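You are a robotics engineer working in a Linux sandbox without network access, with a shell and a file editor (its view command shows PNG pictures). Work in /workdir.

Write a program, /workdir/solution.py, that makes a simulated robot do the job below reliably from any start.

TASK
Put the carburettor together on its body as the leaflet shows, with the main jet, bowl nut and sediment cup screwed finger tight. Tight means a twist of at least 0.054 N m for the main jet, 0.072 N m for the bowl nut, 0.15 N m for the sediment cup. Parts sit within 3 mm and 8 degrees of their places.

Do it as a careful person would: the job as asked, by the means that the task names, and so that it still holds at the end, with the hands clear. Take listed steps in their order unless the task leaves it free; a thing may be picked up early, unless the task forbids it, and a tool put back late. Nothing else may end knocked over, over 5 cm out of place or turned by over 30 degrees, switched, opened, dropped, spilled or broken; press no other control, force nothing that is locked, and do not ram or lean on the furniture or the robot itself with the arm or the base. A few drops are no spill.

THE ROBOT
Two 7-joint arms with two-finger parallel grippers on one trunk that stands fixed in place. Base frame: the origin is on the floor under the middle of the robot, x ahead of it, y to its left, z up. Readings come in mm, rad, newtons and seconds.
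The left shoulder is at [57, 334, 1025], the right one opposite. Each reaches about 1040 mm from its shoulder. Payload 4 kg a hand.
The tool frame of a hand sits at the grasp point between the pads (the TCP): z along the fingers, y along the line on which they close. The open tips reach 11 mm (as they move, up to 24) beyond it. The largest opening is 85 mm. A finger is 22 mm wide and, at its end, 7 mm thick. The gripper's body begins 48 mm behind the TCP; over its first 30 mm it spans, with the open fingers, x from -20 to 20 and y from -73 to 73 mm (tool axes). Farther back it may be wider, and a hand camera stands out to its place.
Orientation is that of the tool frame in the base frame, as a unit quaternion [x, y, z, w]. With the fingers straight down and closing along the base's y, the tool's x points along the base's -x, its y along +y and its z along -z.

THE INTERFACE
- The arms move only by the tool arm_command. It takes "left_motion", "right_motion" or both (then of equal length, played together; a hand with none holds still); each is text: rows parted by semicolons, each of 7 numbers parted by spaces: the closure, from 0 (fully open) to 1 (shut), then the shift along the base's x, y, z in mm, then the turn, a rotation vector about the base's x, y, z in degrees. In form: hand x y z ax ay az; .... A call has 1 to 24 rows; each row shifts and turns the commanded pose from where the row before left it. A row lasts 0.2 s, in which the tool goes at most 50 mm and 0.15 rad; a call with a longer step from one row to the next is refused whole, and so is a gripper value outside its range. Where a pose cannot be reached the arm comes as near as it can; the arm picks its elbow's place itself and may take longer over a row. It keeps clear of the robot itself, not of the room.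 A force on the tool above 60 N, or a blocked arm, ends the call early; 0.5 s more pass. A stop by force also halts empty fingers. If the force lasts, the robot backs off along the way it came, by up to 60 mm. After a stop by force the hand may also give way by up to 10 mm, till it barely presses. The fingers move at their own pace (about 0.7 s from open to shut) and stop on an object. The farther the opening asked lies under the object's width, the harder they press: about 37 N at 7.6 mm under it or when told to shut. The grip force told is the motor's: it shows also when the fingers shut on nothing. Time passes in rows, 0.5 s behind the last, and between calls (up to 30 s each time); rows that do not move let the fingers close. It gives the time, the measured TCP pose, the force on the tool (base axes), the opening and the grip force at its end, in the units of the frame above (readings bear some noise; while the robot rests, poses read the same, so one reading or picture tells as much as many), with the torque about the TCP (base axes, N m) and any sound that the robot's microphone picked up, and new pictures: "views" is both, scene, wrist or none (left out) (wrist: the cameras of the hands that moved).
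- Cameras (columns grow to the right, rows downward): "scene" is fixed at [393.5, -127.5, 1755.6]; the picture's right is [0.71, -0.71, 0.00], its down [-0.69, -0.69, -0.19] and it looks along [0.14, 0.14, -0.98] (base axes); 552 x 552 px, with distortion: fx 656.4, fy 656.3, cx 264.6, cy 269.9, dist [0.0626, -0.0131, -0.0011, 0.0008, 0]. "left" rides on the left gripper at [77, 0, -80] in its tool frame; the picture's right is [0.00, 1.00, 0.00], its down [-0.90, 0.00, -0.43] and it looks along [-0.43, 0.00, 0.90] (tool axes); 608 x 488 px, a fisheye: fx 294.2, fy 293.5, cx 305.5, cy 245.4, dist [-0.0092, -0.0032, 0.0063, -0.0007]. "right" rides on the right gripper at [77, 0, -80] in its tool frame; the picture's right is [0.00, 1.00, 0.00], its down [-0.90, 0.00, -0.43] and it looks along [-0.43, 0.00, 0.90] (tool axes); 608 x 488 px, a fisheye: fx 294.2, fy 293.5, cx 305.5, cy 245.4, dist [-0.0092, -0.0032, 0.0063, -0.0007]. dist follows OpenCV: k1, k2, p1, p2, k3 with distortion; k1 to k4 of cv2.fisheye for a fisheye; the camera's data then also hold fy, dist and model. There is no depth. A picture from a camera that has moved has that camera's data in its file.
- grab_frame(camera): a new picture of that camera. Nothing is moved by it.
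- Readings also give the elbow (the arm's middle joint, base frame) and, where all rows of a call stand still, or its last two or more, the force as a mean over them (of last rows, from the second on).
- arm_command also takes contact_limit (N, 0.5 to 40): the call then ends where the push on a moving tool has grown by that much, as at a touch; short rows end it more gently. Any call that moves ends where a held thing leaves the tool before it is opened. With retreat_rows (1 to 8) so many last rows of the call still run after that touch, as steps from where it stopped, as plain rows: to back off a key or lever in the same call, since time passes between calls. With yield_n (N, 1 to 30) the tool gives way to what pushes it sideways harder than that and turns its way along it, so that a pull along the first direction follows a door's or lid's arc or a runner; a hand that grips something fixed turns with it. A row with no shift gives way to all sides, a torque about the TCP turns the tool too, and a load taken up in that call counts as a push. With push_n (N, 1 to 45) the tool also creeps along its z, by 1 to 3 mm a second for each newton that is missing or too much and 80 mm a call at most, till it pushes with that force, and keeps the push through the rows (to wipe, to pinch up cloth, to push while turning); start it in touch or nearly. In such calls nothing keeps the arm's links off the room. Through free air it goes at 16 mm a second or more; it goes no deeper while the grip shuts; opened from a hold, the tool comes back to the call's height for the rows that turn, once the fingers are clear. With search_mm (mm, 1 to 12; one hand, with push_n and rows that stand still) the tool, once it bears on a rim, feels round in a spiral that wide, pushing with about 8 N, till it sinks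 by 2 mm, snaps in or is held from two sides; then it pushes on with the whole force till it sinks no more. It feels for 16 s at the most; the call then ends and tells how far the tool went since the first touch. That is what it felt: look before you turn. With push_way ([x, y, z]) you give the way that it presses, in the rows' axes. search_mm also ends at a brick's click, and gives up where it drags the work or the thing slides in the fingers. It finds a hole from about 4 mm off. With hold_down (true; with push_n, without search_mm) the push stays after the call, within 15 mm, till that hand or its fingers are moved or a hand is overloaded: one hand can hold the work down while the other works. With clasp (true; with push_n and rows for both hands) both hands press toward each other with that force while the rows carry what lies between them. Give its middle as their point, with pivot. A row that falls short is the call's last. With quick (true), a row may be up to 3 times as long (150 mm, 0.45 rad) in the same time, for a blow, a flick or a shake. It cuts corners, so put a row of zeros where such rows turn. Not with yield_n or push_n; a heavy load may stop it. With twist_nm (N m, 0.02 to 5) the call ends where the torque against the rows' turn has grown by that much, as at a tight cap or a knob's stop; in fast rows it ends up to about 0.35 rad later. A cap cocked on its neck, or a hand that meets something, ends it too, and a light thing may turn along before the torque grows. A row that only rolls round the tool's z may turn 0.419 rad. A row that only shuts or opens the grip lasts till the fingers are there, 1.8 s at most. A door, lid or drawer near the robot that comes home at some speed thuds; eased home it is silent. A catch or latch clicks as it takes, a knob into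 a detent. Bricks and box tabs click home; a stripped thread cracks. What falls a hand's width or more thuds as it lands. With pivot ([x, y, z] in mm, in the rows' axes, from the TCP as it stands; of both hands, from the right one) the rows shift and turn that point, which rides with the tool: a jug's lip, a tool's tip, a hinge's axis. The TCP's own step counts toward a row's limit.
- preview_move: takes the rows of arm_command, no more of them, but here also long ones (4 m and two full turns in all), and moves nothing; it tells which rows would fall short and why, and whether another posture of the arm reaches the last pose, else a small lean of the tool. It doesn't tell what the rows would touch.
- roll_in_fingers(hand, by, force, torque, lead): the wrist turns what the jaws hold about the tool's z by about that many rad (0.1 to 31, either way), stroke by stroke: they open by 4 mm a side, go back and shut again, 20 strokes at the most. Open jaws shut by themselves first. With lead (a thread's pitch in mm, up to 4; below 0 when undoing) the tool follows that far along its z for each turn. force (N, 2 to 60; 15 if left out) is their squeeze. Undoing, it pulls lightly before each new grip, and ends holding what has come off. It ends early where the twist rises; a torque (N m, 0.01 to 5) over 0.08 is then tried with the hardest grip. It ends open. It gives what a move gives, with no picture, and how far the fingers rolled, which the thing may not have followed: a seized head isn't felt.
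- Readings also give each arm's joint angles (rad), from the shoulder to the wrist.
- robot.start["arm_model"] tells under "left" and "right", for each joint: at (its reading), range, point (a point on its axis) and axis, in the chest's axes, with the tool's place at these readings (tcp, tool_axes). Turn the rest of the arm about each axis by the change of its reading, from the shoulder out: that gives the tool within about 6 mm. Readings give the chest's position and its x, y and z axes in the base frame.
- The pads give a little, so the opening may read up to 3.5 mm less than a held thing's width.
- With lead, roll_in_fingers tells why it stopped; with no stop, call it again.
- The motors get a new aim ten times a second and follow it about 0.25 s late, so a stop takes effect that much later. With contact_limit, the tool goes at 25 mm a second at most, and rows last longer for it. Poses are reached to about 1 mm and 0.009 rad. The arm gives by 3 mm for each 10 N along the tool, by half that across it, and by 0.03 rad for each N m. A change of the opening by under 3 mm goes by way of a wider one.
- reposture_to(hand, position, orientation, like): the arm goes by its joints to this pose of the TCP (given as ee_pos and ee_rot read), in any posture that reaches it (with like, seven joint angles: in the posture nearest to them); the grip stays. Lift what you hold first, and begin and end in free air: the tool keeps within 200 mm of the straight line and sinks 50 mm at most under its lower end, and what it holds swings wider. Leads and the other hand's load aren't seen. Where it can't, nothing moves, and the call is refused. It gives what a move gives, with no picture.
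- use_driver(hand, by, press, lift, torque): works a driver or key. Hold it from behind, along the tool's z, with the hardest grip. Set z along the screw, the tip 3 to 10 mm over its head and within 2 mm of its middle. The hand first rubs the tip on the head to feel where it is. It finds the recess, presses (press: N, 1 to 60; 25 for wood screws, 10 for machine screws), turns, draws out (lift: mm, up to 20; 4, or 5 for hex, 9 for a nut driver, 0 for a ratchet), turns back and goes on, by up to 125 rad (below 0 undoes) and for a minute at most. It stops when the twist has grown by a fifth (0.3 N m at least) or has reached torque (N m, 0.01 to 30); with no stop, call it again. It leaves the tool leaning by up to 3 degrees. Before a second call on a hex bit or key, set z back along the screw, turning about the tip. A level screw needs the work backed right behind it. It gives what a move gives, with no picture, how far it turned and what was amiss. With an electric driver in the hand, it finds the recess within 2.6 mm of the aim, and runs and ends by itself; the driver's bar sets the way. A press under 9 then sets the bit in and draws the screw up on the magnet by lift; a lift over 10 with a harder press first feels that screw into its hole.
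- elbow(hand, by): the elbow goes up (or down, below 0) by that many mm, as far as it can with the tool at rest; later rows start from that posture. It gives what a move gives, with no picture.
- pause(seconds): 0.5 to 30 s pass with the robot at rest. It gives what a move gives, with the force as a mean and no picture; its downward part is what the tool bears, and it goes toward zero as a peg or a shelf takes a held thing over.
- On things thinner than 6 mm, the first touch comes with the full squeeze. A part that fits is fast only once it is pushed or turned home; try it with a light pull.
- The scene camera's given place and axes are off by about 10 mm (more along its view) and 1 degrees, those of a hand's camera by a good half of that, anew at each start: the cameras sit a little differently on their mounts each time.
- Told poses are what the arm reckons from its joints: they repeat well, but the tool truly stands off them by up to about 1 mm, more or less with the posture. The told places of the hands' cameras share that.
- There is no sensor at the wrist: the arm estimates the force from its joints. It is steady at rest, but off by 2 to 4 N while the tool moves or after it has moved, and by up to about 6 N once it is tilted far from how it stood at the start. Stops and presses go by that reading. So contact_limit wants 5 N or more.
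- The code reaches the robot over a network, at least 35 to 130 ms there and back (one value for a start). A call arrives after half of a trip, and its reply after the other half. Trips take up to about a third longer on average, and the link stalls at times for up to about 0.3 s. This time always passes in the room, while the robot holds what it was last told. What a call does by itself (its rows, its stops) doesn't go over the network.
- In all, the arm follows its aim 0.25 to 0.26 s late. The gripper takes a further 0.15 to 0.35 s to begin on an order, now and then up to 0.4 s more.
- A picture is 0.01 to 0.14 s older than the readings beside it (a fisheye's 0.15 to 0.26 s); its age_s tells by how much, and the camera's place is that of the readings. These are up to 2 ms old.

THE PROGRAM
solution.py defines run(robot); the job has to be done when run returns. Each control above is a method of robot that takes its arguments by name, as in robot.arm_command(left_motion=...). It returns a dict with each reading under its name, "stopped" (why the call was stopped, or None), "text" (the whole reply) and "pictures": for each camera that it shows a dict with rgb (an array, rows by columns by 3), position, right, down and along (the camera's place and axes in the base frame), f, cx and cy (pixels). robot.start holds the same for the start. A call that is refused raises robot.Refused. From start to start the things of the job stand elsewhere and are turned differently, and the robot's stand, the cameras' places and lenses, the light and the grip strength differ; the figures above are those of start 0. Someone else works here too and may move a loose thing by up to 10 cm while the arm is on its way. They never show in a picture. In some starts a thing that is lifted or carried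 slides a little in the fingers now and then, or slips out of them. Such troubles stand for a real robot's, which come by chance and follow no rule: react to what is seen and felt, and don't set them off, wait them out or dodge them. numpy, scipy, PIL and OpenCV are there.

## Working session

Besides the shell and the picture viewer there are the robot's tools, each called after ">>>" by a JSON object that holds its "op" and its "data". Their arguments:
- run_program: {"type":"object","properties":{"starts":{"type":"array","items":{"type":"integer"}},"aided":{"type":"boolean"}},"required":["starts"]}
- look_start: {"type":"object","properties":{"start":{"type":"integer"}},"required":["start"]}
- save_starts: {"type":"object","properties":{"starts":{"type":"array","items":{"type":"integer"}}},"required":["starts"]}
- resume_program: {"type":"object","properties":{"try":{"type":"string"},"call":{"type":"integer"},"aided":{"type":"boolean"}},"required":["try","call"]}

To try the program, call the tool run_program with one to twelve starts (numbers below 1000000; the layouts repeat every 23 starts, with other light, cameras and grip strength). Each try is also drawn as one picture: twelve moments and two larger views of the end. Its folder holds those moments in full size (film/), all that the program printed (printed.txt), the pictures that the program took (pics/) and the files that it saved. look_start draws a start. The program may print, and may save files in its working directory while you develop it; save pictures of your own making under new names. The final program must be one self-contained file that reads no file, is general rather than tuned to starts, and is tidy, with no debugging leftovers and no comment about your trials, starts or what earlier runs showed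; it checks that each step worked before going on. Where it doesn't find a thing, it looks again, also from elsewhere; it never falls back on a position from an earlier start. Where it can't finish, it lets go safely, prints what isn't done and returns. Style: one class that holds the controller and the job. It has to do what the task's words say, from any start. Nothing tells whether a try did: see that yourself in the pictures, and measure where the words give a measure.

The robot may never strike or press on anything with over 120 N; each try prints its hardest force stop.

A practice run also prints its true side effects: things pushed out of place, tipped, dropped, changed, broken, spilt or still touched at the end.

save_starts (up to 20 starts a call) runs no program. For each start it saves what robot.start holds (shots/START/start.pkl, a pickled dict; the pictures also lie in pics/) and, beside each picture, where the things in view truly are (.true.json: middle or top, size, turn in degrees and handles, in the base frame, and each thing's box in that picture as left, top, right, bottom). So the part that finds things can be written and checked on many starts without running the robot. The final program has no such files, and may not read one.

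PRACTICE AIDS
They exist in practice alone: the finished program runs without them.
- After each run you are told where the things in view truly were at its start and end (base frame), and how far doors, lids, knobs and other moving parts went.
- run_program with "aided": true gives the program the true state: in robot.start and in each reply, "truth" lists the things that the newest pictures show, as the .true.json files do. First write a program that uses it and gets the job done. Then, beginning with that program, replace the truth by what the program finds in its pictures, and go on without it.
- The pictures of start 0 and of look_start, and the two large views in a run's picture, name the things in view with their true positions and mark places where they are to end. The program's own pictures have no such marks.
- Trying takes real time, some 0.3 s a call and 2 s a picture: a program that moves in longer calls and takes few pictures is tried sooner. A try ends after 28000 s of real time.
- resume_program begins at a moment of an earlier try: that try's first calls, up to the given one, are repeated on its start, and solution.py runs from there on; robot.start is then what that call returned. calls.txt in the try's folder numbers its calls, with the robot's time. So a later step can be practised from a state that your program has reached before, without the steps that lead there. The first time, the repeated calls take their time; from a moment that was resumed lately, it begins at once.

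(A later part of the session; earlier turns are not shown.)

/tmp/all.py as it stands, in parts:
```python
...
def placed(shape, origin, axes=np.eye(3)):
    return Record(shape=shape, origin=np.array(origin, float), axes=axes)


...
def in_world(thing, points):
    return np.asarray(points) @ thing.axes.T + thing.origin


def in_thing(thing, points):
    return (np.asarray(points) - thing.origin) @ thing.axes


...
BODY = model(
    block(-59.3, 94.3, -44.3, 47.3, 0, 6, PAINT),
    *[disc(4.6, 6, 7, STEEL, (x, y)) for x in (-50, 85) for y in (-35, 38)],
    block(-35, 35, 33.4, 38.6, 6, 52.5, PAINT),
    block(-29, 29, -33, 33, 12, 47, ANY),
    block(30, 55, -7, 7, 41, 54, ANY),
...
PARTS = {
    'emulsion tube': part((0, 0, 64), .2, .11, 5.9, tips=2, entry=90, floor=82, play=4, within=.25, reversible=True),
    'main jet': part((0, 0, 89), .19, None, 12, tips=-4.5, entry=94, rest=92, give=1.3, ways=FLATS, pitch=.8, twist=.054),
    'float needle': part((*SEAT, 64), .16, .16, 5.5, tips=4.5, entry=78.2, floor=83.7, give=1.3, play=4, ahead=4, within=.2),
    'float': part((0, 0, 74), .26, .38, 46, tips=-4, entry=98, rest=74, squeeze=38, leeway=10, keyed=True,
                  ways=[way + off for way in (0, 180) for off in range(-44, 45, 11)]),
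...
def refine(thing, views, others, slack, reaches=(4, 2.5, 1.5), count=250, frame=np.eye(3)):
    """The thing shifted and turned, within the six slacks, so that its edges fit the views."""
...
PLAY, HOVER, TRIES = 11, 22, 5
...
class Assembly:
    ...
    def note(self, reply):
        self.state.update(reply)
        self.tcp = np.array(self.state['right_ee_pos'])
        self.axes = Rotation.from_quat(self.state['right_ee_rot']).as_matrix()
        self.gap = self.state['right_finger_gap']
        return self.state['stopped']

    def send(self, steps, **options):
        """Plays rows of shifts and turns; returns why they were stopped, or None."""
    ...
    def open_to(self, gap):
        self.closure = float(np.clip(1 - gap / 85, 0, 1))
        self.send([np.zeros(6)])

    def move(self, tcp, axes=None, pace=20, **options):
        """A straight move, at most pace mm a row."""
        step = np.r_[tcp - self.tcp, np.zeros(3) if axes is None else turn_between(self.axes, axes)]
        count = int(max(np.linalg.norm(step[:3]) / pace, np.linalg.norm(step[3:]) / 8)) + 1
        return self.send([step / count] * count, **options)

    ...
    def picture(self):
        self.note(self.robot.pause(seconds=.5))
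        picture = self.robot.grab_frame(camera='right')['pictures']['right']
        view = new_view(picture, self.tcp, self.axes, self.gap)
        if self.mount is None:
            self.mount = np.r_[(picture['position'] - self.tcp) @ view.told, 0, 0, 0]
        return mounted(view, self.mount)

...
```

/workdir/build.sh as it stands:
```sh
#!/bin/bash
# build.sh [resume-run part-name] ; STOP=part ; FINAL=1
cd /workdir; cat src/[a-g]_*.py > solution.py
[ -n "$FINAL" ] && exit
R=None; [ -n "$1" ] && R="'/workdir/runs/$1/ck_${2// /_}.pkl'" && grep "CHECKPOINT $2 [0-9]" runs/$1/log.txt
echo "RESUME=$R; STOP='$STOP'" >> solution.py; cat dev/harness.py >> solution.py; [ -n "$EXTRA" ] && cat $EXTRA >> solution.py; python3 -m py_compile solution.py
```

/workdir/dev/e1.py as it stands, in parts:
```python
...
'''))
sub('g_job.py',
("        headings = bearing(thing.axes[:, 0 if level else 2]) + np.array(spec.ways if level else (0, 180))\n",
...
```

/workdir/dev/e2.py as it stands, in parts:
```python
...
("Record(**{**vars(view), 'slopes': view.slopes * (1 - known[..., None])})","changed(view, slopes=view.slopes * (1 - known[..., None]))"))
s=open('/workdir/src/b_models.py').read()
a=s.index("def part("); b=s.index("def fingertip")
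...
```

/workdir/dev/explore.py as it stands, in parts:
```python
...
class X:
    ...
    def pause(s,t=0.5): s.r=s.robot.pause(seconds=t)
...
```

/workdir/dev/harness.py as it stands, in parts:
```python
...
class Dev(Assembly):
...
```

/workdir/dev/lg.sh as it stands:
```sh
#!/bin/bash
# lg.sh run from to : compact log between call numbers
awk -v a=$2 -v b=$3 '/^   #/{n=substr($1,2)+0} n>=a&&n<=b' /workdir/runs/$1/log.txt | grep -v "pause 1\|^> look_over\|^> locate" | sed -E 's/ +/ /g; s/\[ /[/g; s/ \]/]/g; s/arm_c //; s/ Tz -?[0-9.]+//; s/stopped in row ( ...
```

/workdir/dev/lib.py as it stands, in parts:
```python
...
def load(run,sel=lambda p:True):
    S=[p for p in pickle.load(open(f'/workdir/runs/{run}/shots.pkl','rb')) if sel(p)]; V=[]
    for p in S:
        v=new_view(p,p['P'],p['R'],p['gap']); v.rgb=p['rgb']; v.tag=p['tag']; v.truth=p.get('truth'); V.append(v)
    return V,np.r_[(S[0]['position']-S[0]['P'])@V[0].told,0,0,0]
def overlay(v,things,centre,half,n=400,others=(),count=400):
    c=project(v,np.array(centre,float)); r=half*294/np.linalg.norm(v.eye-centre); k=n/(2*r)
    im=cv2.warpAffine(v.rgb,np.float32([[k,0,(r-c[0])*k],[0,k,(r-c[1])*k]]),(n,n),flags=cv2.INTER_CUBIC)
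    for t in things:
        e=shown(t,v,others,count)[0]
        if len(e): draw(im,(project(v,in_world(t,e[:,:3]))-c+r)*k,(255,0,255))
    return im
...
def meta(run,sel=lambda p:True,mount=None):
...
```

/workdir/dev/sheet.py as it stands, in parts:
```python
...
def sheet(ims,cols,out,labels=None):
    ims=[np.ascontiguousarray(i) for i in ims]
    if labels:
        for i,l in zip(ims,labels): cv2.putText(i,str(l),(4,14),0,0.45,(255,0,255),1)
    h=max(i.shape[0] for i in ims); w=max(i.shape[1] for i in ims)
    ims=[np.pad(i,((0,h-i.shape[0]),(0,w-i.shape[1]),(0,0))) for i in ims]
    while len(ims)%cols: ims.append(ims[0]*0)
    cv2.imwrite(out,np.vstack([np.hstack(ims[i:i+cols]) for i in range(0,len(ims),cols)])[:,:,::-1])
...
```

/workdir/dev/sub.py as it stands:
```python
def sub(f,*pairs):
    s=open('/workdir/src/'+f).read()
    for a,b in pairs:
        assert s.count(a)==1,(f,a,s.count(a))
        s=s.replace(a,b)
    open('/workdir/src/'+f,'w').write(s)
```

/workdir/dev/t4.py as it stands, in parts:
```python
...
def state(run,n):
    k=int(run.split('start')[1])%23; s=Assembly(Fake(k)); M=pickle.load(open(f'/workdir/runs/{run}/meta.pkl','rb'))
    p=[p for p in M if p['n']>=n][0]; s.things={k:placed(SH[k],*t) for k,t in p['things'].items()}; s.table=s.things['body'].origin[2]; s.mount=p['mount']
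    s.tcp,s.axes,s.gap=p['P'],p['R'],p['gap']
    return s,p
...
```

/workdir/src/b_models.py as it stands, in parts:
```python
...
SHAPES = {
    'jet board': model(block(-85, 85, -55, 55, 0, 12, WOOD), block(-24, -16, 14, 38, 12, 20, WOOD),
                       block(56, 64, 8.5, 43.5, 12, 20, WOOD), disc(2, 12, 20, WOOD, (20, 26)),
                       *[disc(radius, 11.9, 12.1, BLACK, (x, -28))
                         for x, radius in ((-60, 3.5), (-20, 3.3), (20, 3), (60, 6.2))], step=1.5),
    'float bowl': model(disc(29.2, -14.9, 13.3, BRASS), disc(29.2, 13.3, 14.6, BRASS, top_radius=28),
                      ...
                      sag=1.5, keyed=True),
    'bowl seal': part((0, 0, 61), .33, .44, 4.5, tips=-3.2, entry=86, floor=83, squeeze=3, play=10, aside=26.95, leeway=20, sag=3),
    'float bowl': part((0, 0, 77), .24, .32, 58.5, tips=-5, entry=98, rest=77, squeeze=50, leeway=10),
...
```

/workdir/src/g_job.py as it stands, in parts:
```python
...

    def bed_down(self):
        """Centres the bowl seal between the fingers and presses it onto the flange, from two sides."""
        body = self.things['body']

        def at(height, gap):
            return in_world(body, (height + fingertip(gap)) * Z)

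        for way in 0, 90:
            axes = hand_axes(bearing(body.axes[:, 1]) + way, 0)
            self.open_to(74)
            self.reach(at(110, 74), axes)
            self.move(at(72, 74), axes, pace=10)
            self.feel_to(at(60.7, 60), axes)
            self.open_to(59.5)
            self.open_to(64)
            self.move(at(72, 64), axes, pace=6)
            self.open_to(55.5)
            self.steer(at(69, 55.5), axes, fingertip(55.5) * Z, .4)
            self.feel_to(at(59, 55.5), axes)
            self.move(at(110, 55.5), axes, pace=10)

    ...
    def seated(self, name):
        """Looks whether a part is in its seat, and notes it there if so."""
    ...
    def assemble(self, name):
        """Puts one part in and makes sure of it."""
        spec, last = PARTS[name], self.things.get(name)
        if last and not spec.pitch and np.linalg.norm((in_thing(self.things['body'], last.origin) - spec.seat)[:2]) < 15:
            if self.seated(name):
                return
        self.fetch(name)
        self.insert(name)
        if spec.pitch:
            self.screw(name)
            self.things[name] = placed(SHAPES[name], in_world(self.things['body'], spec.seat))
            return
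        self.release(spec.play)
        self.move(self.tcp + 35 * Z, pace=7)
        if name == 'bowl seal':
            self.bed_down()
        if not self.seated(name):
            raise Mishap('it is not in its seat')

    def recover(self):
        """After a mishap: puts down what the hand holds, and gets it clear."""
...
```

>>> {"op": "resume_program", "data": {"try": "039_start40", "call": 308, "aided": true}}

```text
start 40: the program ran to its end; ended at 616 s after 11 calls; force stops 0; side effects: none; picture: runs/041_start40/film.png
truly, at the start (base frame, mm): emulsion tube middle [555.0, 162.0, 750.0], turned -175.0 degrees; float needle middle [582.0, -10.0, 750.0], turned -146.0 degrees; float middle [645.0, -108.0, 748.0], turned -132.0 degrees; hinge pin middle [573.0, -78.0, 755.0], turned -60.0 degrees; bowl seal middle [678.0, -214.0, 759.0], turned -70.0 degrees; float bowl middle [772.0, -120.0, 755.0], turned 23.0 degrees; fibre washer middle [503.0, 100.0, 761.0], turned -45.0 degrees; fuel strainer middle [619.0, 12.0, 746.0], turned -135.0 degrees; cup seal middle [559.0, 43.0, 761.0], turned -45.0 degrees; main jet middle [420.0, -1.0, 754.0], turned 24.0 degrees; bowl nut middle [499.0, -48.0, 745.0], turned 52.0 degrees; sediment cup middle [966.0, -146.0, 756.0], turned 45.0 degrees; notched rest middle [573.0, -79.0, 747.0], turned -60.0 degrees; jet board middle [499.0, 67.0, 750.0], turned -45.0 degrees; seal board middle [678.0, -214.0, 749.0], turned -70.0 degrees
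truly, at the end (base frame, mm): float middle [678.0, -35.0, 814.0], turned -45.0 degrees; hinge pin middle [665.0, -50.0, 819.0], turned -45.0 degrees; bowl seal middle [678.0, -37.0, 805.0], turned 48.0 degrees; float bowl middle [772.0, -120.0, 755.0], turned 23.0 degrees; fibre washer middle [503.0, 100.0, 761.0], turned -45.0 degrees; fuel strainer middle [619.0, 12.0, 746.0], turned -135.0 degrees; cup seal middle [559.0, 43.0, 761.0], turned -45.0 degrees; main jet middle [679.0, -35.0, 829.0], turned 15.0 degrees; bowl nut middle [499.0, -48.0, 745.0], turned 52.0 degrees; sediment cup middle [966.0, -146.0, 756.0], turned 45.0 degrees; notched rest middle [573.0, -79.0, 747.0], turned -60.0 degrees; carburettor leaflet middle [821.0, 99.0, 873.0], turned -45.0 degrees; seal board middle [678.0, -214.0, 749.0], turned -70.0 degrees; jet board middle [499.0, 67.0, 750.0], turned -45.0 degrees; door lever middle [357.0, 585.0, 1021.0], turned to -0.0 degrees (shut 0.0, open 40.0)
truly, parts that move: door lever turns from 0 (shut) to 40 (open) degrees: -0 at the start, -0 to -0 on the way, -0 at the end
```

```bash
cd /workdir; cat > dev/xs.sh <<'E'
#!/bin/bash
cd /workdir; r=$(ls runs | tail -1); grep "RESULT\|stopped\|Error" runs/$r/log.txt | cut -c1-150; cd dev; python3 - <<P
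from lib import *
V=meta('$r'); V=V[-${1:-4}:]
b=V[-1].things['body']
ims=[overlay(v,[],in_world(b,[0,0,75]),50,330) for v in V]
sheet(ims,min(len(V),4),'/workdir/v/a.png',[v.n for v in V])
P
E
chmod +x dev/xs.sh; dev/xs.sh
```

```text
RESULT held n 279 gap 4.7 5.7 (array([-0.9, -1.3, 85.5]), 1, [59.0, 59.0, 2.0])
RESULT open 14.7 n 282 gap 14.8 0.1 (array([-6.6, -1.3, 84.5]), 2, [59.0, 59.0, 2.0])
RESULT lifted 4 n 285 gap 14.8 0.0 (array([-0.2, -2. , 64.5]), 6, [59.0, 59.0, 2.0])
RESULT lifted n 288 gap 14.8 0.1 (array([-0.2, -2. , 64.5]), 6, [59.0, 59.0, 2.0])
```

View /workdir/v/a.png

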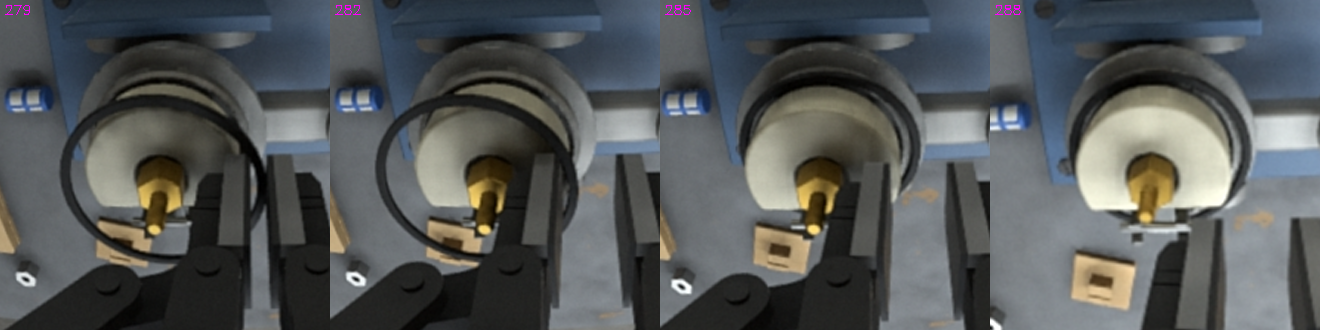

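```bash
cd /workdir && cat > dev/x3.py <<'E'

MAXM=99
def tell(s,tag,name='bowl seal'):
    s.picture(); T=s.T.get(name); print('RESULT',tag,'n',s.robot.n,'t',s.state['time_s'],'gap',s.gap,s.state['right_finger_force'],T and (in_thing(s.things['body'],np.array(T['centre'],float)).round(1),T['tilt']))
def xrun(s):
    s.note(s.robot.start); s.closure=1-3/85; body=s.things['body']; s.things.pop('bowl seal')
    tell(s,'held')
    s.open_to(8.7); tell(s,'open')
    for t in 2,5,20:
        s.note(s.robot.pause(seconds=t)); tell(s,'pause')
    s.move(s.tcp+2*body.axes[:,0]); tell(s,'shift')
    s.move(s.tcp+4*Z,pace=7); tell(s,'lifted 4')
    s.move(s.tcp-4*Z,pace=7); tell(s,'back')
    s.move(s.tcp+31*Z,pace=7); tell(s,'lifted')
Dev.run=xrun
E
EXTRA=dev/x3.py ./build.sh 039_start40 "bowl seal"
```

```text
CHECKPOINT bowl seal 277 cpu 182 real 1190
```

>>> {"op": "resume_program", "data": {"try": "039_start40", "call": 308, "aided": true}}

```text
start 40: the program ran to its end; ended at 652 s after 26 calls; force stops 0; side effects: none; picture: runs/042_start40/film.png
truly, at the start (base frame, mm): emulsion tube middle [555.0, 162.0, 750.0], turned -175.0 degrees; float needle middle [582.0, -10.0, 750.0], turned -146.0 degrees; float middle [645.0, -108.0, 748.0], turned -132.0 degrees; hinge pin middle [573.0, -78.0, 755.0], turned -60.0 degrees; bowl seal middle [678.0, -214.0, 759.0], turned -70.0 degrees; float bowl middle [772.0, -120.0, 755.0], turned 23.0 degrees; fibre washer middle [503.0, 100.0, 761.0], turned -45.0 degrees; fuel strainer middle [619.0, 12.0, 746.0], turned -135.0 degrees; cup seal middle [559.0, 43.0, 761.0], turned -45.0 degrees; main jet middle [420.0, -1.0, 754.0], turned 24.0 degrees; bowl nut middle [499.0, -48.0, 745.0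], turned 52.0 degrees; sediment cup middle [966.0, -146.0, 756.0], turned 45.0 degrees; notched rest middle [573.0, -79.0, 747.0], turned -60.0 degrees; jet board middle [499.0, 67.0, 750.0], turned -45.0 degrees; seal board middle [678.0, -214.0, 749.0], turned -70.0 degrees
truly, at the end (base frame, mm): float middle [678.0, -35.0, 814.0], turned -45.0 degrees; hinge pin middle [665.0, -50.0, 819.0], turned -45.0 degrees; bowl seal middle [679.0, -35.0, 801.0], turned 43.0 degrees; float bowl middle [772.0, -120.0, 755.0], turned 23.0 degrees; fibre washer middle [503.0, 100.0, 761.0], turned -45.0 degrees; fuel strainer middle [619.0, 12.0, 746.0], turned -135.0 degrees; cup seal middle [559.0, 43.0, 761.0], turned -45.0 degrees; main jet middle [679.0, -35.0, 829.0], turned 15.0 degrees; bowl nut middle [499.0, -48.0, 745.0], turned 52.0 degrees; sediment cup middle [966.0, -146.0, 756.0], turned 45.0 degrees; notched rest middle [573.0, -79.0, 747.0], turned -60.0 degrees; carburettor leaflet middle [821.0, 99.0, 873.0], turned -45.0 degrees; seal board middle [678.0, -214.0, 749.0], turned -70.0 degrees; jet board middle [499.0, 67.0, 750.0], turned -45.0 degrees; door lever middle [357.0, 585.0, 1021.0], turned to -0.0 degrees (shut 0.0, open 40.0)
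truly, parts that move: door lever turns from 0 (shut) to 40 (open) degrees: -0 at the start, -0 to -0 on the way, -0 at the end
```

```bash
cd /workdir; dev/xs.sh 9
```

```text
RESULT held n 279 t 607.8 gap 4.7 5.7 (array([-0.9, -1.3, 85.5]), 1)
RESULT open n 282 t 610.5 gap 8.1 0.1 (array([-2.4, -2.7, 85.5]), 2)
RESULT pause n 285 t 614.4 gap 8.1 0.0 (array([-1.7, -2. , 85.5]), 2)
RESULT pause n 288 t 621.3 gap 8.1 0.0 (array([-2.4, -1.3, 85.5]), 2)
RESULT pause n 291 t 643.1 gap 8.1 0.1 (array([-1. ,  0.1, 60.5]), 0)
RESULT shift n 294 t 645.2 gap 8.1 0.0 (array([-1. ,  0.1, 60.5]), 0)
RESULT lifted 4 n 297 t 647.3 gap 8.1 0.1 (array([-1. ,  0.1, 60.5]), 0)
RESULT back n 300 t 649.4 gap 8.1 0.0 (array([-1. ,  0.1, 60.5]), 0)
RESULT lifted n 303 t 652.3 gap 8.1 0.1 (array([-1. ,  0.1, 60.5]), 0)
```

```bash
cd /workdir && cat > dev/x3.py <<'E'

MAXM=99
def tell(s,tag,name='bowl seal'):
    s.picture(); T=s.T.get(name); print('RESULT',tag,'n',s.robot.n,'t',s.state['time_s'],'gap',s.gap,s.state['right_finger_force'],T and (in_thing(s.things['body'],np.array(T['centre'],float)).round(1),T['tilt']))
    return T['centre'][2]>820
def xrun(s):
    s.note(s.robot.start); s.closure=1-3/85; body=s.things['body']; s.things.pop('bowl seal')
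    s.open_to(8.7); tell(s,'open')
    for t in range(6):
        s.send([np.r_[0,0,d,0,0,0] for d in (10,-10)*3]);
        if not tell(s,'shake'): break
    s.move(s.tcp+31*Z,pace=7); tell(s,'lifted')
Dev.run=xrun
E
EXTRA=dev/x3.py ./build.sh 039_start40 "bowl seal"
```

```text
CHECKPOINT bowl seal 277 cpu 182 real 1190
```

>>> {"op": "resume_program", "data": {"try": "039_start40", "call": 308, "aided": true}}

```text
start 40: the program ran to its end; ended at 615 s after 9 calls; force stops 0; side effects: none; picture: runs/043_start40/film.png
truly, at the start (base frame, mm): emulsion tube middle [555.0, 162.0, 750.0], turned -175.0 degrees; float needle middle [582.0, -10.0, 750.0], turned -146.0 degrees; float middle [645.0, -108.0, 748.0], turned -132.0 degrees; hinge pin middle [573.0, -78.0, 755.0], turned -60.0 degrees; bowl seal middle [678.0, -214.0, 759.0], turned -70.0 degrees; float bowl middle [772.0, -120.0, 755.0], turned 23.0 degrees; fibre washer middle [503.0, 100.0, 761.0], turned -45.0 degrees; fuel strainer middle [619.0, 12.0, 746.0], turned -135.0 degrees; cup seal middle [559.0, 43.0, 761.0], turned -45.0 degrees; main jet middle [420.0, -1.0, 754.0], turned 24.0 degrees; bowl nut middle [499.0, -48.0, 745.0], turned 52.0 degrees; sediment cup middle [966.0, -146.0, 756.0], turned 45.0 degrees; notched rest middle [573.0, -79.0, 747.0], turned -60.0 degrees; jet board middle [499.0, 67.0, 750.0], turned -45.0 degrees; seal board middle [678.0, -214.0, 749.0], turned -70.0 degrees
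truly, at the end (base frame, mm): float middle [678.0, -35.0, 814.0], turned -44.0 degrees; hinge pin middle [670.0, -55.0, 819.0], turned -47.0 degrees; bowl seal middle [679.0, -36.0, 801.0], turned 41.0 degrees; float bowl middle [772.0, -120.0, 755.0], turned 23.0 degrees; fibre washer middle [503.0, 100.0, 761.0], turned -45.0 degrees; fuel strainer middle [619.0, 12.0, 746.0], turned -135.0 degrees; cup seal middle [559.0, 43.0, 761.0], turned -45.0 degrees; main jet middle [679.0, -35.0, 829.0], turned 15.0 degrees; bowl nut middle [499.0, -48.0, 745.0], turned 52.0 degrees; sediment cup middle [966.0, -146.0, 756.0], turned 45.0 degrees; notched rest middle [573.0, -79.0, 747.0], turned -60.0 degrees; carburettor leaflet middle [821.0, 99.0, 873.0], turned -45.0 degrees; seal board middle [678.0, -214.0, 749.0], turned -70.0 degrees; jet board middle [499.0, 67.0, 750.0], turned -45.0 degrees; door lever middle [357.0, 585.0, 1021.0], turned to -0.0 degrees (shut 0.0, open 40.0)
truly, parts that move: door lever turns from 0 (shut) to 40 (open) degrees: -0 at the start, -0 to -0 on the way, -0 at the end
```

```bash
cd /workdir; dev/xs.sh 3; dev/lg.sh 043_start40 0 999 | grep "^ #"; grep -l "bowl seal" runs/03[2-9]*/log.txt | while read f; do awk '/> insert bowl seal/{p=1} /> seated bowl seal/{if(p){print FILENAME, last; exit}} p&&/ cl /{last=$0}' $f | cut -c1-20 >/dev/null; done
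```

```text
RESULT open n 280 t 609.1 gap 8.1 0.0 (array([-2.4, -2.7, 85.5]), 2)
RESULT shake n 283 t 612.2 gap 8.1 0.1 (array([-0.2, -0.6, 60.5]), 0)
RESULT lifted n 286 t 615.1 gap 8.1 0.0 (array([-0.2, -0.6, 60.5]), 0)
 #278 608 1 [697.5 -54. 847.4] [45.2 -1.] F [0. -0.7 0.3] g 8.1 0.1 
 #281 611 6 [697.7 -54.3 847.8] [45.1 -0.9] F [1. -0.4 1.9] g 8.1 0.1 
 #284 614 5 [697. -54.5 879.2] [45.1 -0.9] F [-1.5 -0.6 1.4] g 8.1 0.1 
```

```bash
cd /workdir/dev && cat > t1.py <<'E'
from lib import *
for r in sorted(glob.glob('/workdir/runs/03[2-9]_*')):
    try: M=pickle.load(open(r+'/meta.pkl','rb'))
    except Exception: continue
    out=[]
    for part in 'hinge pin','bowl seal','float bowl':
        P=[p for p in M if p['part']==part and 'things' in p]
        if not P: continue
        p=P[-1]; b=placed(BODY,*p['things']['body']); T=p['truth']
        if 'hinge pin' in T: out.append(str((in_thing(b,np.array(T['hinge pin']['centre'],float))-PARTS['hinge pin'].seat).round(1)))
    if len(out)>1: print(os.path.basename(r),*out, (in_thing(b,np.array(T['float']['centre'],float))-PARTS['float'].seat).round(1),T['float']['tilt'])
E
python3 t1.py
```

```text
032_start0 [ 0.7 -0.4  0. ] [ 0.7 -0.4  0. ] [ 0.7 -0.4  0. ] [-0.1  0.4  0. ] 0
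032_start16 [-0.  -0.3  0.3] [-0.  -0.3  0.3] [-0.  -0.3  0.3] [-0.   1.   0.3] 0
032_start9 [-0.3 -0.3 -0.3] [-0.3 -0.3 -0.3] [-0.3 -0.3 -0.3] [-0.3  1.  -0.3] 0
033_start1 [-0.3 -0.3 -0.2] [-0.3 -0.3 -0.2] [-0.3 -0.3 -0.2] [-1.8 -0.2 -0.2] 0
033_start10 [ 0.2 -0.4  0.2] [ 0.2 -0.4  0.2] [ 0.2 -0.4  0.2] [-0.5  0.4  0.2] 0
033_start15 [ 0.3 -0.2  0. ] [ 0.3 -0.2  0. ] [ 0.3 -0.2  0. ] [0.3 0.1 0. ] 0
033_start8 [-0.5  0.1  0.5] [-0.5  0.1  0.5] [-0.5  0.1  0.5] [-0.6  0.4  0.5] 0
034_start11 [-0.4 -0.4  0. ] [-0.4 -0.4  0. ] [-0.4 -0.4  0. ] [ 0.6 -0.1  0. ] 0
034_start12 [ 0.1  0.1 -0.5] [ 0.1  0.1 -0.5] [ 0.1  0.1 -0.5] [ 0.8  0.9 -0.5] 0
034_start14 [-0.4  0.7 -0.1] [-0.4  0.7 -0.1] [-0.4  0.7 -0.1] [-0.4  0.8 -0.1] 0
034_start17 [-0.2  0.3  0.6] [-0.9 -0.4  0.6] [-0.9 -0.4  0.6] [-0.9 -0.3  0.6] 0
034_start19 [0.3 0.5 0. ] [0.3 0.5 0. ] [ 0.3 -0.2  0. ] 0
034_start3 [ 0.6 -1.5 -0.9] [ 0.6 -1.5 -0.9] [ 0.6 -1.5 -0.9] [ 0.6 -1.4 -0.9] 0
034_start5 [ 0.3 -0.2  0. ] [ 0.3 -0.2  0. ] [ 0.3 -0.2  0. ] [-0.4  0.6  0. ] 0
034_start6 [ 0.5 -0.4 -0.2] [ 0.5 -0.4 -0.2] [ 0.5 -0.1 -0.2] 0
037_start13 [ 0.6 -0.2 -0.4] [-0.1  0.5 -0.4] [-0.1  0.5 -0.4] [-0.8 -0.1 -0.4] 0
037_start2 [0.4 0.2 0.1] [0.4 0.2 0.1] [0.4 0.2 0.1] [-0.3 -0.4  0.1] 0
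037_start20 [ 0.6 -0.1 -0.1] [ 0.6 -0.1 -0.1] [ 0.6 -0.1 -0.1] [ 0.6  1.2 -0.1] 0
037_start4 [ 0.6 -0.9  0. ] [ 0.6 -0.9  0. ] [ 0.6 -0.9  0. ] [ 0.6 -0.6  0. ] 0
037_start6 [ 0.4 -0.5 -0.1] [ 0.4 -0.5 -0.1] [ 0.4 -1.2 -0.1] 0
039_start28 [ 0.8  0.2 -0.4] [ 0.8  0.2 -0.4] [ 0.8  0.2 -0.4] [-0.6  0.3 -0.4] 0
039_start29 [ 0.2 -0.5 -0.5] [ 0.2 -0.5 -0.5] [ 0.2 -0.5 -0.5] [-0.8 -0.2 -0.5] 0
039_start32 [0.1 0.2 0. ] [0.1 0.2 0. ] [0.1 0.2 0. ] [1.1 0.5 0. ] 0
039_start40 [-0.2 -0.7 -0.5] [-0.2 -0.7 -0.5] [-0.9 -1.3 -0.5] 0
039_start41 [ 0.6 -0.1  0. ] [ 0.6 -0.1  0. ] [ 0.6 -0.1  0. ] [0.6 0.2 0. ] 0
039_start42 [ 1.2 -1.6 -0.4] [ 0.2 -1.6 -0.4] [ 0.2 -1.6 -0.4] [ 1.2 -1.3 -0.4] 0
039_start44 [0.1 0.7 0.7] [0.1 0.7 0.7] [0.1 0.7 0.7] [1.1 1.  0.7] 0
039_start45 [ 0.5 -0.1  0.2] [ 0.5 -0.1  0.2] [ 0.5 -0.1  0.2] [0.5 0.  0.2] 0
```

```bash
cd /workdir && cat > dev/e.py <<'E'
from sub import sub
sub('g_job.py',('''    def bed_down(self):
''','''    def shed(self, name):
        """Waits for a ring to fall that clings to the finger inside it, taking only the other finger away."""
        start, gap, others = self.tcp, self.gap, self.others(name)
        outward = np.sign((start - self.things[name].origin) @ self.axes[:, 1]) * self.axes[:, 1]
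        for _ in range(2 * TRIES):
            views = [self.picture()]
            if merit(refine(self.things[name], views, others, [2, 2, 1, 2, 2, 0]), views, others)[0] < PARTS[name].sign:
                return
            self.move(start + (self.gap - gap + PARTS[name].play) / 2 * outward)
            self.note(self.robot.pause(seconds=10))
            self.open_to(self.gap + PARTS[name].play)

    def bed_down(self):
'''),('''        self.move(self.tcp + 35 * Z, pace=7)
        if name == 'bowl seal':
            self.bed_down()
''','''        if name == 'bowl seal':
            self.shed(name)
        self.move(self.tcp + 35 * Z, pace=7)
        if name == 'bowl seal':
            self.bed_down()
'''))
sub('b_models.py',('squeeze=3, play=10,','squeeze=3, play=4,'))
E
python3 dev/e.py; cat > dev/x3.py <<'E'

MAXM=99
def tell(s,tag,name='bowl seal'):
    s.picture(); T=s.T.get(name); print('RESULT',tag,'n',s.robot.n,'t',s.state['time_s'],'gap',s.gap,s.state['right_finger_force'],T and (in_thing(s.things['body'],np.array(T['centre'],float)).round(1),T['tilt']))
    return T['centre'][2]>820
_m=merit
def merit(*a,**k):
    r=_m(*a,**k); print('RESULT merit',r); return r
def xrun(s):
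    s.note(s.robot.start); s.closure=1-3/85; body=s.things['body']; s.things['bowl seal']=placed(SHAPES['bowl seal'],in_world(body,[0,0,87]))
    s.open_to(8.7); s.shed('bowl seal'); tell(s,'shed')
    s.move(s.tcp+35*Z,pace=7); s.bed_down(); print('RESULT',s.seated('bowl seal'))
Dev.run=xrun
E
EXTRA=dev/x3.py ./build.sh 039_start40 "bowl seal"
```

```text
CHECKPOINT bowl seal 277 cpu 182 real 1190
```

>>> {"op": "resume_program", "data": {"try": "039_start40", "call": 308, "aided": true}}

```text
start 40: the program ran to its end; ended at 672 s after 40 calls; force stops 0; side effects: none; picture: runs/044_start40/film.png
truly, at the start (base frame, mm): emulsion tube middle [555.0, 162.0, 750.0], turned -175.0 degrees; float needle middle [582.0, -10.0, 750.0], turned -146.0 degrees; float middle [645.0, -108.0, 748.0], turned -132.0 degrees; hinge pin middle [573.0, -78.0, 755.0], turned -60.0 degrees; bowl seal middle [678.0, -214.0, 759.0], turned -70.0 degrees; float bowl middle [772.0, -120.0, 755.0], turned 23.0 degrees; fibre washer middle [503.0, 100.0, 761.0], turned -45.0 degrees; fuel strainer middle [619.0, 12.0, 746.0], turned -135.0 degrees; cup seal middle [559.0, 43.0, 761.0], turned -45.0 degrees; main jet middle [420.0, -1.0, 754.0], turned 24.0 degrees; bowl nut middle [499.0, -48.0, 745.0], turned 52.0 degrees; sediment cup middle [966.0, -146.0, 756.0], turned 45.0 degrees; notched rest middle [573.0, -79.0, 747.0], turned -60.0 degrees; jet board middle [499.0, 67.0, 750.0], turned -45.0 degrees; seal board middle [678.0, -214.0, 749.0], turned -70.0 degrees
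truly, at the end (base frame, mm): float middle [678.0, -35.0, 814.0], turned -45.0 degrees; hinge pin middle [665.0, -50.0, 819.0], turned -45.0 degrees; bowl seal middle [679.0, -36.0, 801.0], turned 50.0 degrees; float bowl middle [772.0, -120.0, 755.0], turned 23.0 degrees; fibre washer middle [503.0, 100.0, 761.0], turned -45.0 degrees; fuel strainer middle [619.0, 12.0, 746.0], turned -135.0 degrees; cup seal middle [559.0, 43.0, 761.0], turned -45.0 degrees; main jet middle [679.0, -35.0, 829.0], turned 15.0 degrees; bowl nut middle [499.0, -48.0, 745.0], turned 52.0 degrees; sediment cup middle [966.0, -146.0, 756.0], turned 45.0 degrees; notched rest middle [573.0, -79.0, 747.0], turned -60.0 degrees; carburettor leaflet middle [821.0, 99.0, 873.0], turned -45.0 degrees; seal board middle [678.0, -214.0, 749.0], turned -70.0 degrees; jet board middle [499.0, 67.0, 750.0], turned -45.0 degrees; door lever middle [357.0, 585.0, 1021.0], turned to -0.0 degrees (shut 0.0, open 40.0)
truly, parts that move: door lever turns from 0 (shut) to 40 (open) degrees: -0 at the start, -0 to -0 on the way, -0 at the end
```

```bash
cd /workdir; dev/lg.sh 044_start40 0 999 | head -50; cat src/f_finding.py
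```

```text
BEGIN 07:21:03
 #278 608 1 [697.5 -54. 847.4] [45.2 -1.] F [0. -0.7 0.3] g 8.1 0.1 
RESULT merit [0.57]
 #281 610 1 [698.4 -55.6 847.5] [45.2 -1.] F [-0.2 -1.1 0.] g 8.1 0.1 
 #283 622 1 [698.4 -55.5 847.8] [45.2 -0.9] F [-0.2 -0.6 0.2] g 12.0 0.0 
RESULT merit [0.]
RESULT shed n 287 t 624.4 gap 12.0 0.1 (array([-1.7, -0.6, 60.5]), 0)
 #288 626 6 [698.8 -55.8 882.6] [45.2 -0.9] F [-0.2 -0.7 1.1] g 12.0 0.1 
 #289 628 1 [698.7 -55.8 882.6] [45.2 -0.9] F [-0.2 -0.7 0.9] g 74.4 0.0 
 #290 629 3 [679.6 -35.4 865.4] [44.7 -0.2] F [0.4 -1. 1.7] g 74.4 0.0 
 #291 631 4 [679.6 -36.1 827.2] [45.1 -0.2] F [0. -0.7 1.4] g 74.4 0.1 
 #292 632 4 cl [679.9 -35.7 818.8] [44.7 0.3] F [0.4 0.2 1.4] g 74.4 0.0 
 #293 633 1 [679.8 -35.5 819.3] [44.7 0.3] F [0.1 0.6 2.] g 59.5 0.1 
 #294 634 1 [679.8 -35.5 819.1] [44.7 0.3] F [0.1 -0.3 1.1] g 64.7 0.0 
 #295 635 2 [679.4 -35.7 830.5] [45.2 0.3] F [-0.4 -0.3 1.3] g 64.7 0.0 
 #296 636 1 [679.5 -35.7 830.6] [45.2 0.3] F [-0.3 -0.2 1.1] g 55.6 0.0 
 #297 637 1 [679.5 -35.8 829.2] [45.2 0.2] F [-0.4 -0.4 1.7] g 55.6 0.1 
 #298 639 6 cl [679.3 -35.7 822.4] [44.8 -0.1] F [-2.5 -2.9 5.4] g 55.9 0.3 
 #299 641 5 [679.5 -35.7 866.7] [44.9 -0.1] F [0. -1.4 1.1] g 55.6 0.1 
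 #300 642 1 [679.5 -35.8 866.5] [44.9 -0.1] F [0.3 -1.3 1.4] g 74.9 0.1 
 #301 645 14 [679.8 -35.8 865.2] [135. 0.1] F [0.6 -2.1 1.3] g 74.9 0.0 
 #302 647 4 [679.1 -35.8 826.3] [134.8 0.1] F [-0.1 -2.1 2.4] g 74.9 0.0 
 #303 648 4 cl [679.7 -36. 820.7] [134.8 0.1] F [0.2 -1.1 2.4] g 74.9 0.1 
 #304 649 1 [679.7 -35.9 820.9] [134.8 -0.4] F [-0.4 -1.1 2.1] g 59.5 0.1 
 #305 650 1 [679.7 -35.9 820.9] [134.8 -0.4] F [-0.1 -0.9 2.2] g 64.7 0.0 
 #306 651 2 [679.6 -35.3 830.5] [134.8 0.1] F [-0.4 0.5 -0.1] g 64.7 0.1 
 #307 653 1 [679.6 -35.4 830.2] [134.8 0.1] F [-0.8 0. 0.] g 55.6 0.1 
 #308 653 1 [679.6 -35.9 829.1] [134.8 0.1] F [-1. 0. 0.3] g 55.6 0.0 
 #309 655 5 cl [679.7 -35.6 822.2] [134.8 -0.] F [-0.7 -1. 5.4] g 55.9 0.9 
 #310 657 5 [679.4 -36.2 867.3] [134.8 0.2] F [-1.1 -2.4 1.2] g 55.6 0.0 
> seated bowl seal
 #311 663 24 [678. -21.6 894.3] [-41.1 9.5] F [-0.6 -1.5 -0.5] g 55.6 0.0 
 #312 664 2 [672.2 -26.7 870.6] [-49.2 9.8] F [-0.9 -1.3 2.2] g 55.6 0.0 
 #315 670 22 [681.3 -46.9 869.4] [100.2 10.1] F [-0.7 -0.6 2.9] g 55.6 0.0 
RESULT merit [0.56]
RESULT merit [0.55]
RESULT merit [0.48]
SEAT bowl seal 0.56 stuck 0.55 (array([0.2 , -0.06, 2.58]), 3) | true (array([-0.24, -0.56, -0.46]), 0)
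RESULT True
END cpu 2 real 64

    # ---- finding things ----

    def picture(self):
        self.note(self.robot.pause(seconds=.5))
        picture = self.robot.grab_frame(camera='right')['pictures']['right']
        view = new_view(picture, self.tcp, self.axes, self.gap)
        if self.mount is None:
            self.mount = np.r_[(picture['position'] - self.tcp) @ view.told, 0, 0, 0]
        return mounted(view, self.mount)

    def look(self, target, *wish, **options):
        self.travel(*self.viewpoint(target, *wish, **options))
        return self.picture()

    def look_over(self, station, roll=0):
        return self.look(in_world(self.things['body'], [*station, 0]), roll, 10, 150)

    def spot_body(self, views):
        """The merit of the body's best fit to the views, and that fit."""
        attitudes = [turn(way * Z) for way in range(0, 360, 15)]
        return best_of([(0, None)] + [
            search([placed(BODY, point - axes @ [17, 0, 6], axes) for axes in attitudes], views, [], 50, 5)
            for point in spots(PLATE, views, self.table + 6, [], 4)])

    def fit_leaflet(self, starts, views, span, ways=(-4, -2, 0, 2, 4)):
        starts = [resting(LEAFLET, start.origin, self.table, turn(way * Z) @ start.axes)
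                  for start in starts for way in ways]
        self.things['leaflet'] = search(starts, views, [self.things['body']], span, 4)[1]

    def find_body(self):
        """Finds the body and the leaflet behind it from high above; returns the views that show them."""
        height = self.table + 320
        self.move(np.r_[self.tcp[:2], max(self.tcp[2], height)])
        for azimuth, lean in (5, 20), (-35, 20), (45, 20), (20, 35), (-20, 35), (0, 0):
            self.travel(*self.cartesian(330, azimuth, height, 0, lean))
            worth, body = self.spot_body([self.picture()])
            if worth > LIKELY:
                away = (body.origin - self.shoulder)[:2]
                self.travel(*self.cartesian(np.linalg.norm(away) - 250, bearing(away), height, 0, 25))
                views = [self.picture()]
                worth, body = self.spot_body(views)
            if worth > LIKELY:
                self.things = {'body': body}
                starts = [shifted(body, np.r_[x, 95, 0, 0, 0, 0], body.axes) for x in range(-180, 181, 60)]
                self.fit_leaflet(starts, views, 60, [0])
                self.fit_leaflet([self.things['leaflet']], views, 15)
                return views
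        raise Mishap('the body is not to be seen')

    def survey(self):
        """Learns where the camera sits on the hand, how high the body stands and where all things are."""
        overview = self.find_body()
        middle = in_world(self.things['body'], [17, 0, 55])
        views = [self.look(middle, roll, lean, 85, aside) for roll, lean, aside in (
            (0, 10, 0), (-75, 30, 45), (-150, -10, -20), (0, -20, -55), (75, 30, -45), (150, -10, 20))]
        body, mount = calibrate(self.things['body'], views, self.mount)
        if merit(body, [mounted(view, mount) for view in views])[0] < LIKELY:
            raise Mishap('the body does not look as it should')
        self.things['body'], self.mount = body, mount
        rise = self.touch([0, -5, 80])
        body.origin[2] += rise * (abs(rise) < 4)
        self.table = body.origin[2]
        self.fit_leaflet([self.things['leaflet']], [mounted(view, mount) for view in overview + views], 20)
        self.open_to(85)
        views += [self.look_over(station) for station in STATIONS]
        self.things['body'], self.mount = calibrate(body, views, mount, rise=0)
        views = [mounted(view, self.mount) for view in views]
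        self.fit_leaflet([self.things['leaflet']], views, 10)
        for bar in LIKELY, POSSIBLE:
            for name in SHAPES:
                if name not in self.things:
                    self.guess(name, views, bar)

    def touch(self, point):
        """Feels with the shut fingers how far a surface is over a point in the body's axes."""
        body = self.things['body']
        axes = hand_axes(bearing(body.axes[:, 1]), self.least_lean(np.add(point, [0, 9, 20])))
        tcp = in_world(body, point) - axes @ [-9, 0, fingertip(0)]
        self.open_to(0)
        self.reach(tcp + 20 * Z, axes)
        self.move(tcp + 8 * Z, axes)
        self.feel_to(tcp - 5 * Z, axes)
        self.note(self.robot.pause(seconds=.5))
        rise = self.tcp[2] - tcp[2]
        self.move(tcp + 25 * Z)
        return rise

    def levels(self, name, point, reach):
        """The heights of the table and of what else could bear a part near the point."""
        heights = [self.table]
        for other in self.others(name) if name in PARTS else ():
            faces = other.shape.faces
            faces = faces[(faces[:, 3:6] @ other.axes[2] > .95) & (faces[:, 6] != ANY)]
            tops = in_world(other, faces[:, :3])
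            near = np.linalg.norm(tops[:, :2] - point[:2], axis=1) < reach
            for height in np.unique(tops[near, 2].round(1)):
                if faces[near & (abs(tops[:, 2] - height) < .5), 7].sum() > 50:
                    heights.append(height)
        return heights

    def fit(self, name, point, views, span):
        """The merit of the best fit of a thing near the point, in any way it can rest, and that fit."""
        shape, others = SHAPES[name], self.others(name)
        views = sorted(views, key=lambda view: np.linalg.norm(view.eye - point)
                       + 500 * (not in_sight(view, point[None] + 10 * Z, others)[0]))[:3]
        fits = []
        holder = self.things.get(HOLDERS[name][0]) if name in HOLDERS else None
        if holder is not None and np.linalg.norm(in_thing(holder, point) - HOLDERS[name][1]) < span:
            home = in_world(holder, HOLDERS[name][1])
            fits.append(search([placed(shape, home, holder.axes @ turn(way * Z)) for way in (0, 90)], views, others, 4))
            if fits[0][0] > max(LIKELY, PARTS[name].sign):
                return fits[0]
        views = [cleared(view, others) for view in views]
        levels = self.levels(name, point, min(shape.radius, 20) + span / 2)
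        spacing = 10 if np.linalg.norm(views[0].eye - point) < 200 else 20
        props = self.obstacles(name)
        props = props[np.linalg.norm(props - point, axis=1) < shape.radius + span]
        for fall in 0, *FALLS.get(name, ()):
            leaning = 0 < fall < 60
            if fall % 180 and (best_of(fits)[0] > SURE or leaning and not len(props)):
                continue
            starts = [resting(shape, point, level, turn(way * Z) @ turn(fall * Y)) for level in levels
                      for way in range(0, 360 if fall % 180 else PERIODS.get(name, 1), spacing)]
            worth, thing = search(starts, views, others, span, 5)
            afloat = leaning and KDTree(props).query(in_world(thing, shape.points))[0].min() > 2.5
            unlikely = fall == 180 and name not in self.handled
            beyond = not between(TABLE, in_thing(self.things['body'], thing.origin))
            fits.append((worth - afloat - beyond - 2 * sunk(thing, others) - 4 * DOUBT * unlikely, thing))
        if name not in PARTS:
            starts = [shifted(fits[0][1], np.r_[0, 0, 0, (half + way) * Z]) for half in (0, 180) for way in range(-12, 13, 4)]
            worth, thing = search(starts, views, others, 15, 5)
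            fits.append((worth - 2 * sunk(thing, others), thing))
        return best_of(fits)

    def guesses(self, name, views, wrong=(), on_body=False):
        """Merits and fits of where the views may show a thing, the likeliest first, but for wrong places."""
        shape, others = SHAPES[name], self.others(name)
        plain = [cleared(view, others) for view in views]
        points = []
        if name in HOLDERS and HOLDERS[name][0] in self.things:
            home = in_world(self.things[HOLDERS[name][0]], HOLDERS[name][1])
            worth, thing = self.fit(name, home, views, 12)
            if worth > POSSIBLE and all(np.linalg.norm(thing.origin - other) > 6 for other in wrong):
                return [(worth, thing)]
        for height, sides, count in SEARCH_LEVELS[0 if on_body else -1:]:
            points += [point for point in spots(shape, plain, self.table + height, others, 20)
                       if between(sides, in_thing(self.things['body'], point))
                       and all(np.linalg.norm(point - other) > 12 for other in wrong)][:count]
        fits = []
        for point in points:
            fits.append(self.fit(name, point, views, max(12, .4 * shape.radius)))
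            if fits[-1][0] > SURE + .2 * (name not in PARTS):
                return fits[-1:]
        return [(worth, thing) for worth, thing in sorted(fits, key=lambda fit: -fit[0])
                if worth > POSSIBLE and all(np.linalg.norm(thing.origin - other) > 6 for other in wrong)]

    def guess(self, name, views, bar=LIKELY):
        """Notes a thing at the likeliest place that the views show, if its merit there is over the bar."""
        for worth, thing in self.guesses(name, views)[:1]:
            if worth > bar:
                self.things[name] = thing

    def look_closely(self, name, guess):
        """Looks at a guess from two sides; returns the merit of the part's best fit there, that fit and the views."""
        roll = self.polar(self.tcp, self.axes)[3]
        views = [self.look(guess.origin, side * np.copysign(40, roll), -5, 70, name=name) for side in (1, -1)]
        if name in HOLDERS:
            self.refit(HOLDERS[name][0], views)
        fits, others = [self.fit(name, guess.origin, views, 10)], self.others(name)
        for start in guess, fits[0][1]:
            askew = refine(start, views, others, [2, 2, 2, 6, 6, 6])
            askew.origin[2] = max(askew.origin[2], resting(askew.shape, askew.origin, self.table, askew.axes).origin[2])
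            fits.append((merit(askew, views, others)[0] - 4 * DOUBT - 2 * sunk(askew, others), askew))
        return *best_of(fits), views

    def refit(self, name, views):
        """Brings a holder up to date, or looks for it anew if the views do not show it where it was."""
        worth, thing = search([self.things[name]], views, self.others(name), 4) if name in self.things else (0, None)
        if worth > SURE:
            self.things[name] = thing
        else:
            self.guess(name, views)

    def sightings(self, name, last):
        """Searches for a part, from where it was last seen outward; yields what each close look shows.

        It yields None once it has looked at the whole table, and then looks at it from the side.
        """
        stations, views, wrong = MORE_STATIONS + STATIONS, [], []
        if last:
            near = in_thing(self.things['body'], last.origin)[:2]
            stations = [near] + sorted(stations, key=lambda station: np.linalg.norm(station - near))
            *sighting, views = self.look_closely(name, last)
            wrong.append(last.origin)
            yield sighting
        for roll in 0, 120:
            for station in stations:
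                views = views[-2:] + [self.look_over(station, roll)]
                if name in HOLDERS and HOLDERS[name][0] not in self.things:
                    self.guess(HOLDERS[name][0], views)
                for _, guess in self.guesses(name, views, wrong, on_body=True)[:2]:
                    *sighting, close = self.look_closely(name, guess)
                    views += close
                    wrong.append(guess.origin)
                    yield sighting
            yield None

    def locate(self, name):
        """Finds a part. A faint likeness far off, or where picks have failed, counts only if nothing is better."""
        self.open_to(max(self.gap, 60))
        last, sign, likenesses = self.things.pop(name, None), PARTS[name].sign, []
        for sighting in self.sightings(name, last):
            if sighting and sighting[0] > sign:
                worth, thing = sighting
                far = last is not None and np.linalg.norm((thing.origin - last.origin)[:2]) > 120
                failed = sum(np.linalg.norm(thing.origin - place) < 8 for place, _ in self.failures)
                likenesses.append((worth - .1 * far - .05 * max(0, failed - 1), thing))
            if likenesses and (sighting is None or best_of(likenesses)[0] > sign):
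                self.things[name] = best_of(likenesses)[1]
                return
        raise Lost('it is not to be found')
```

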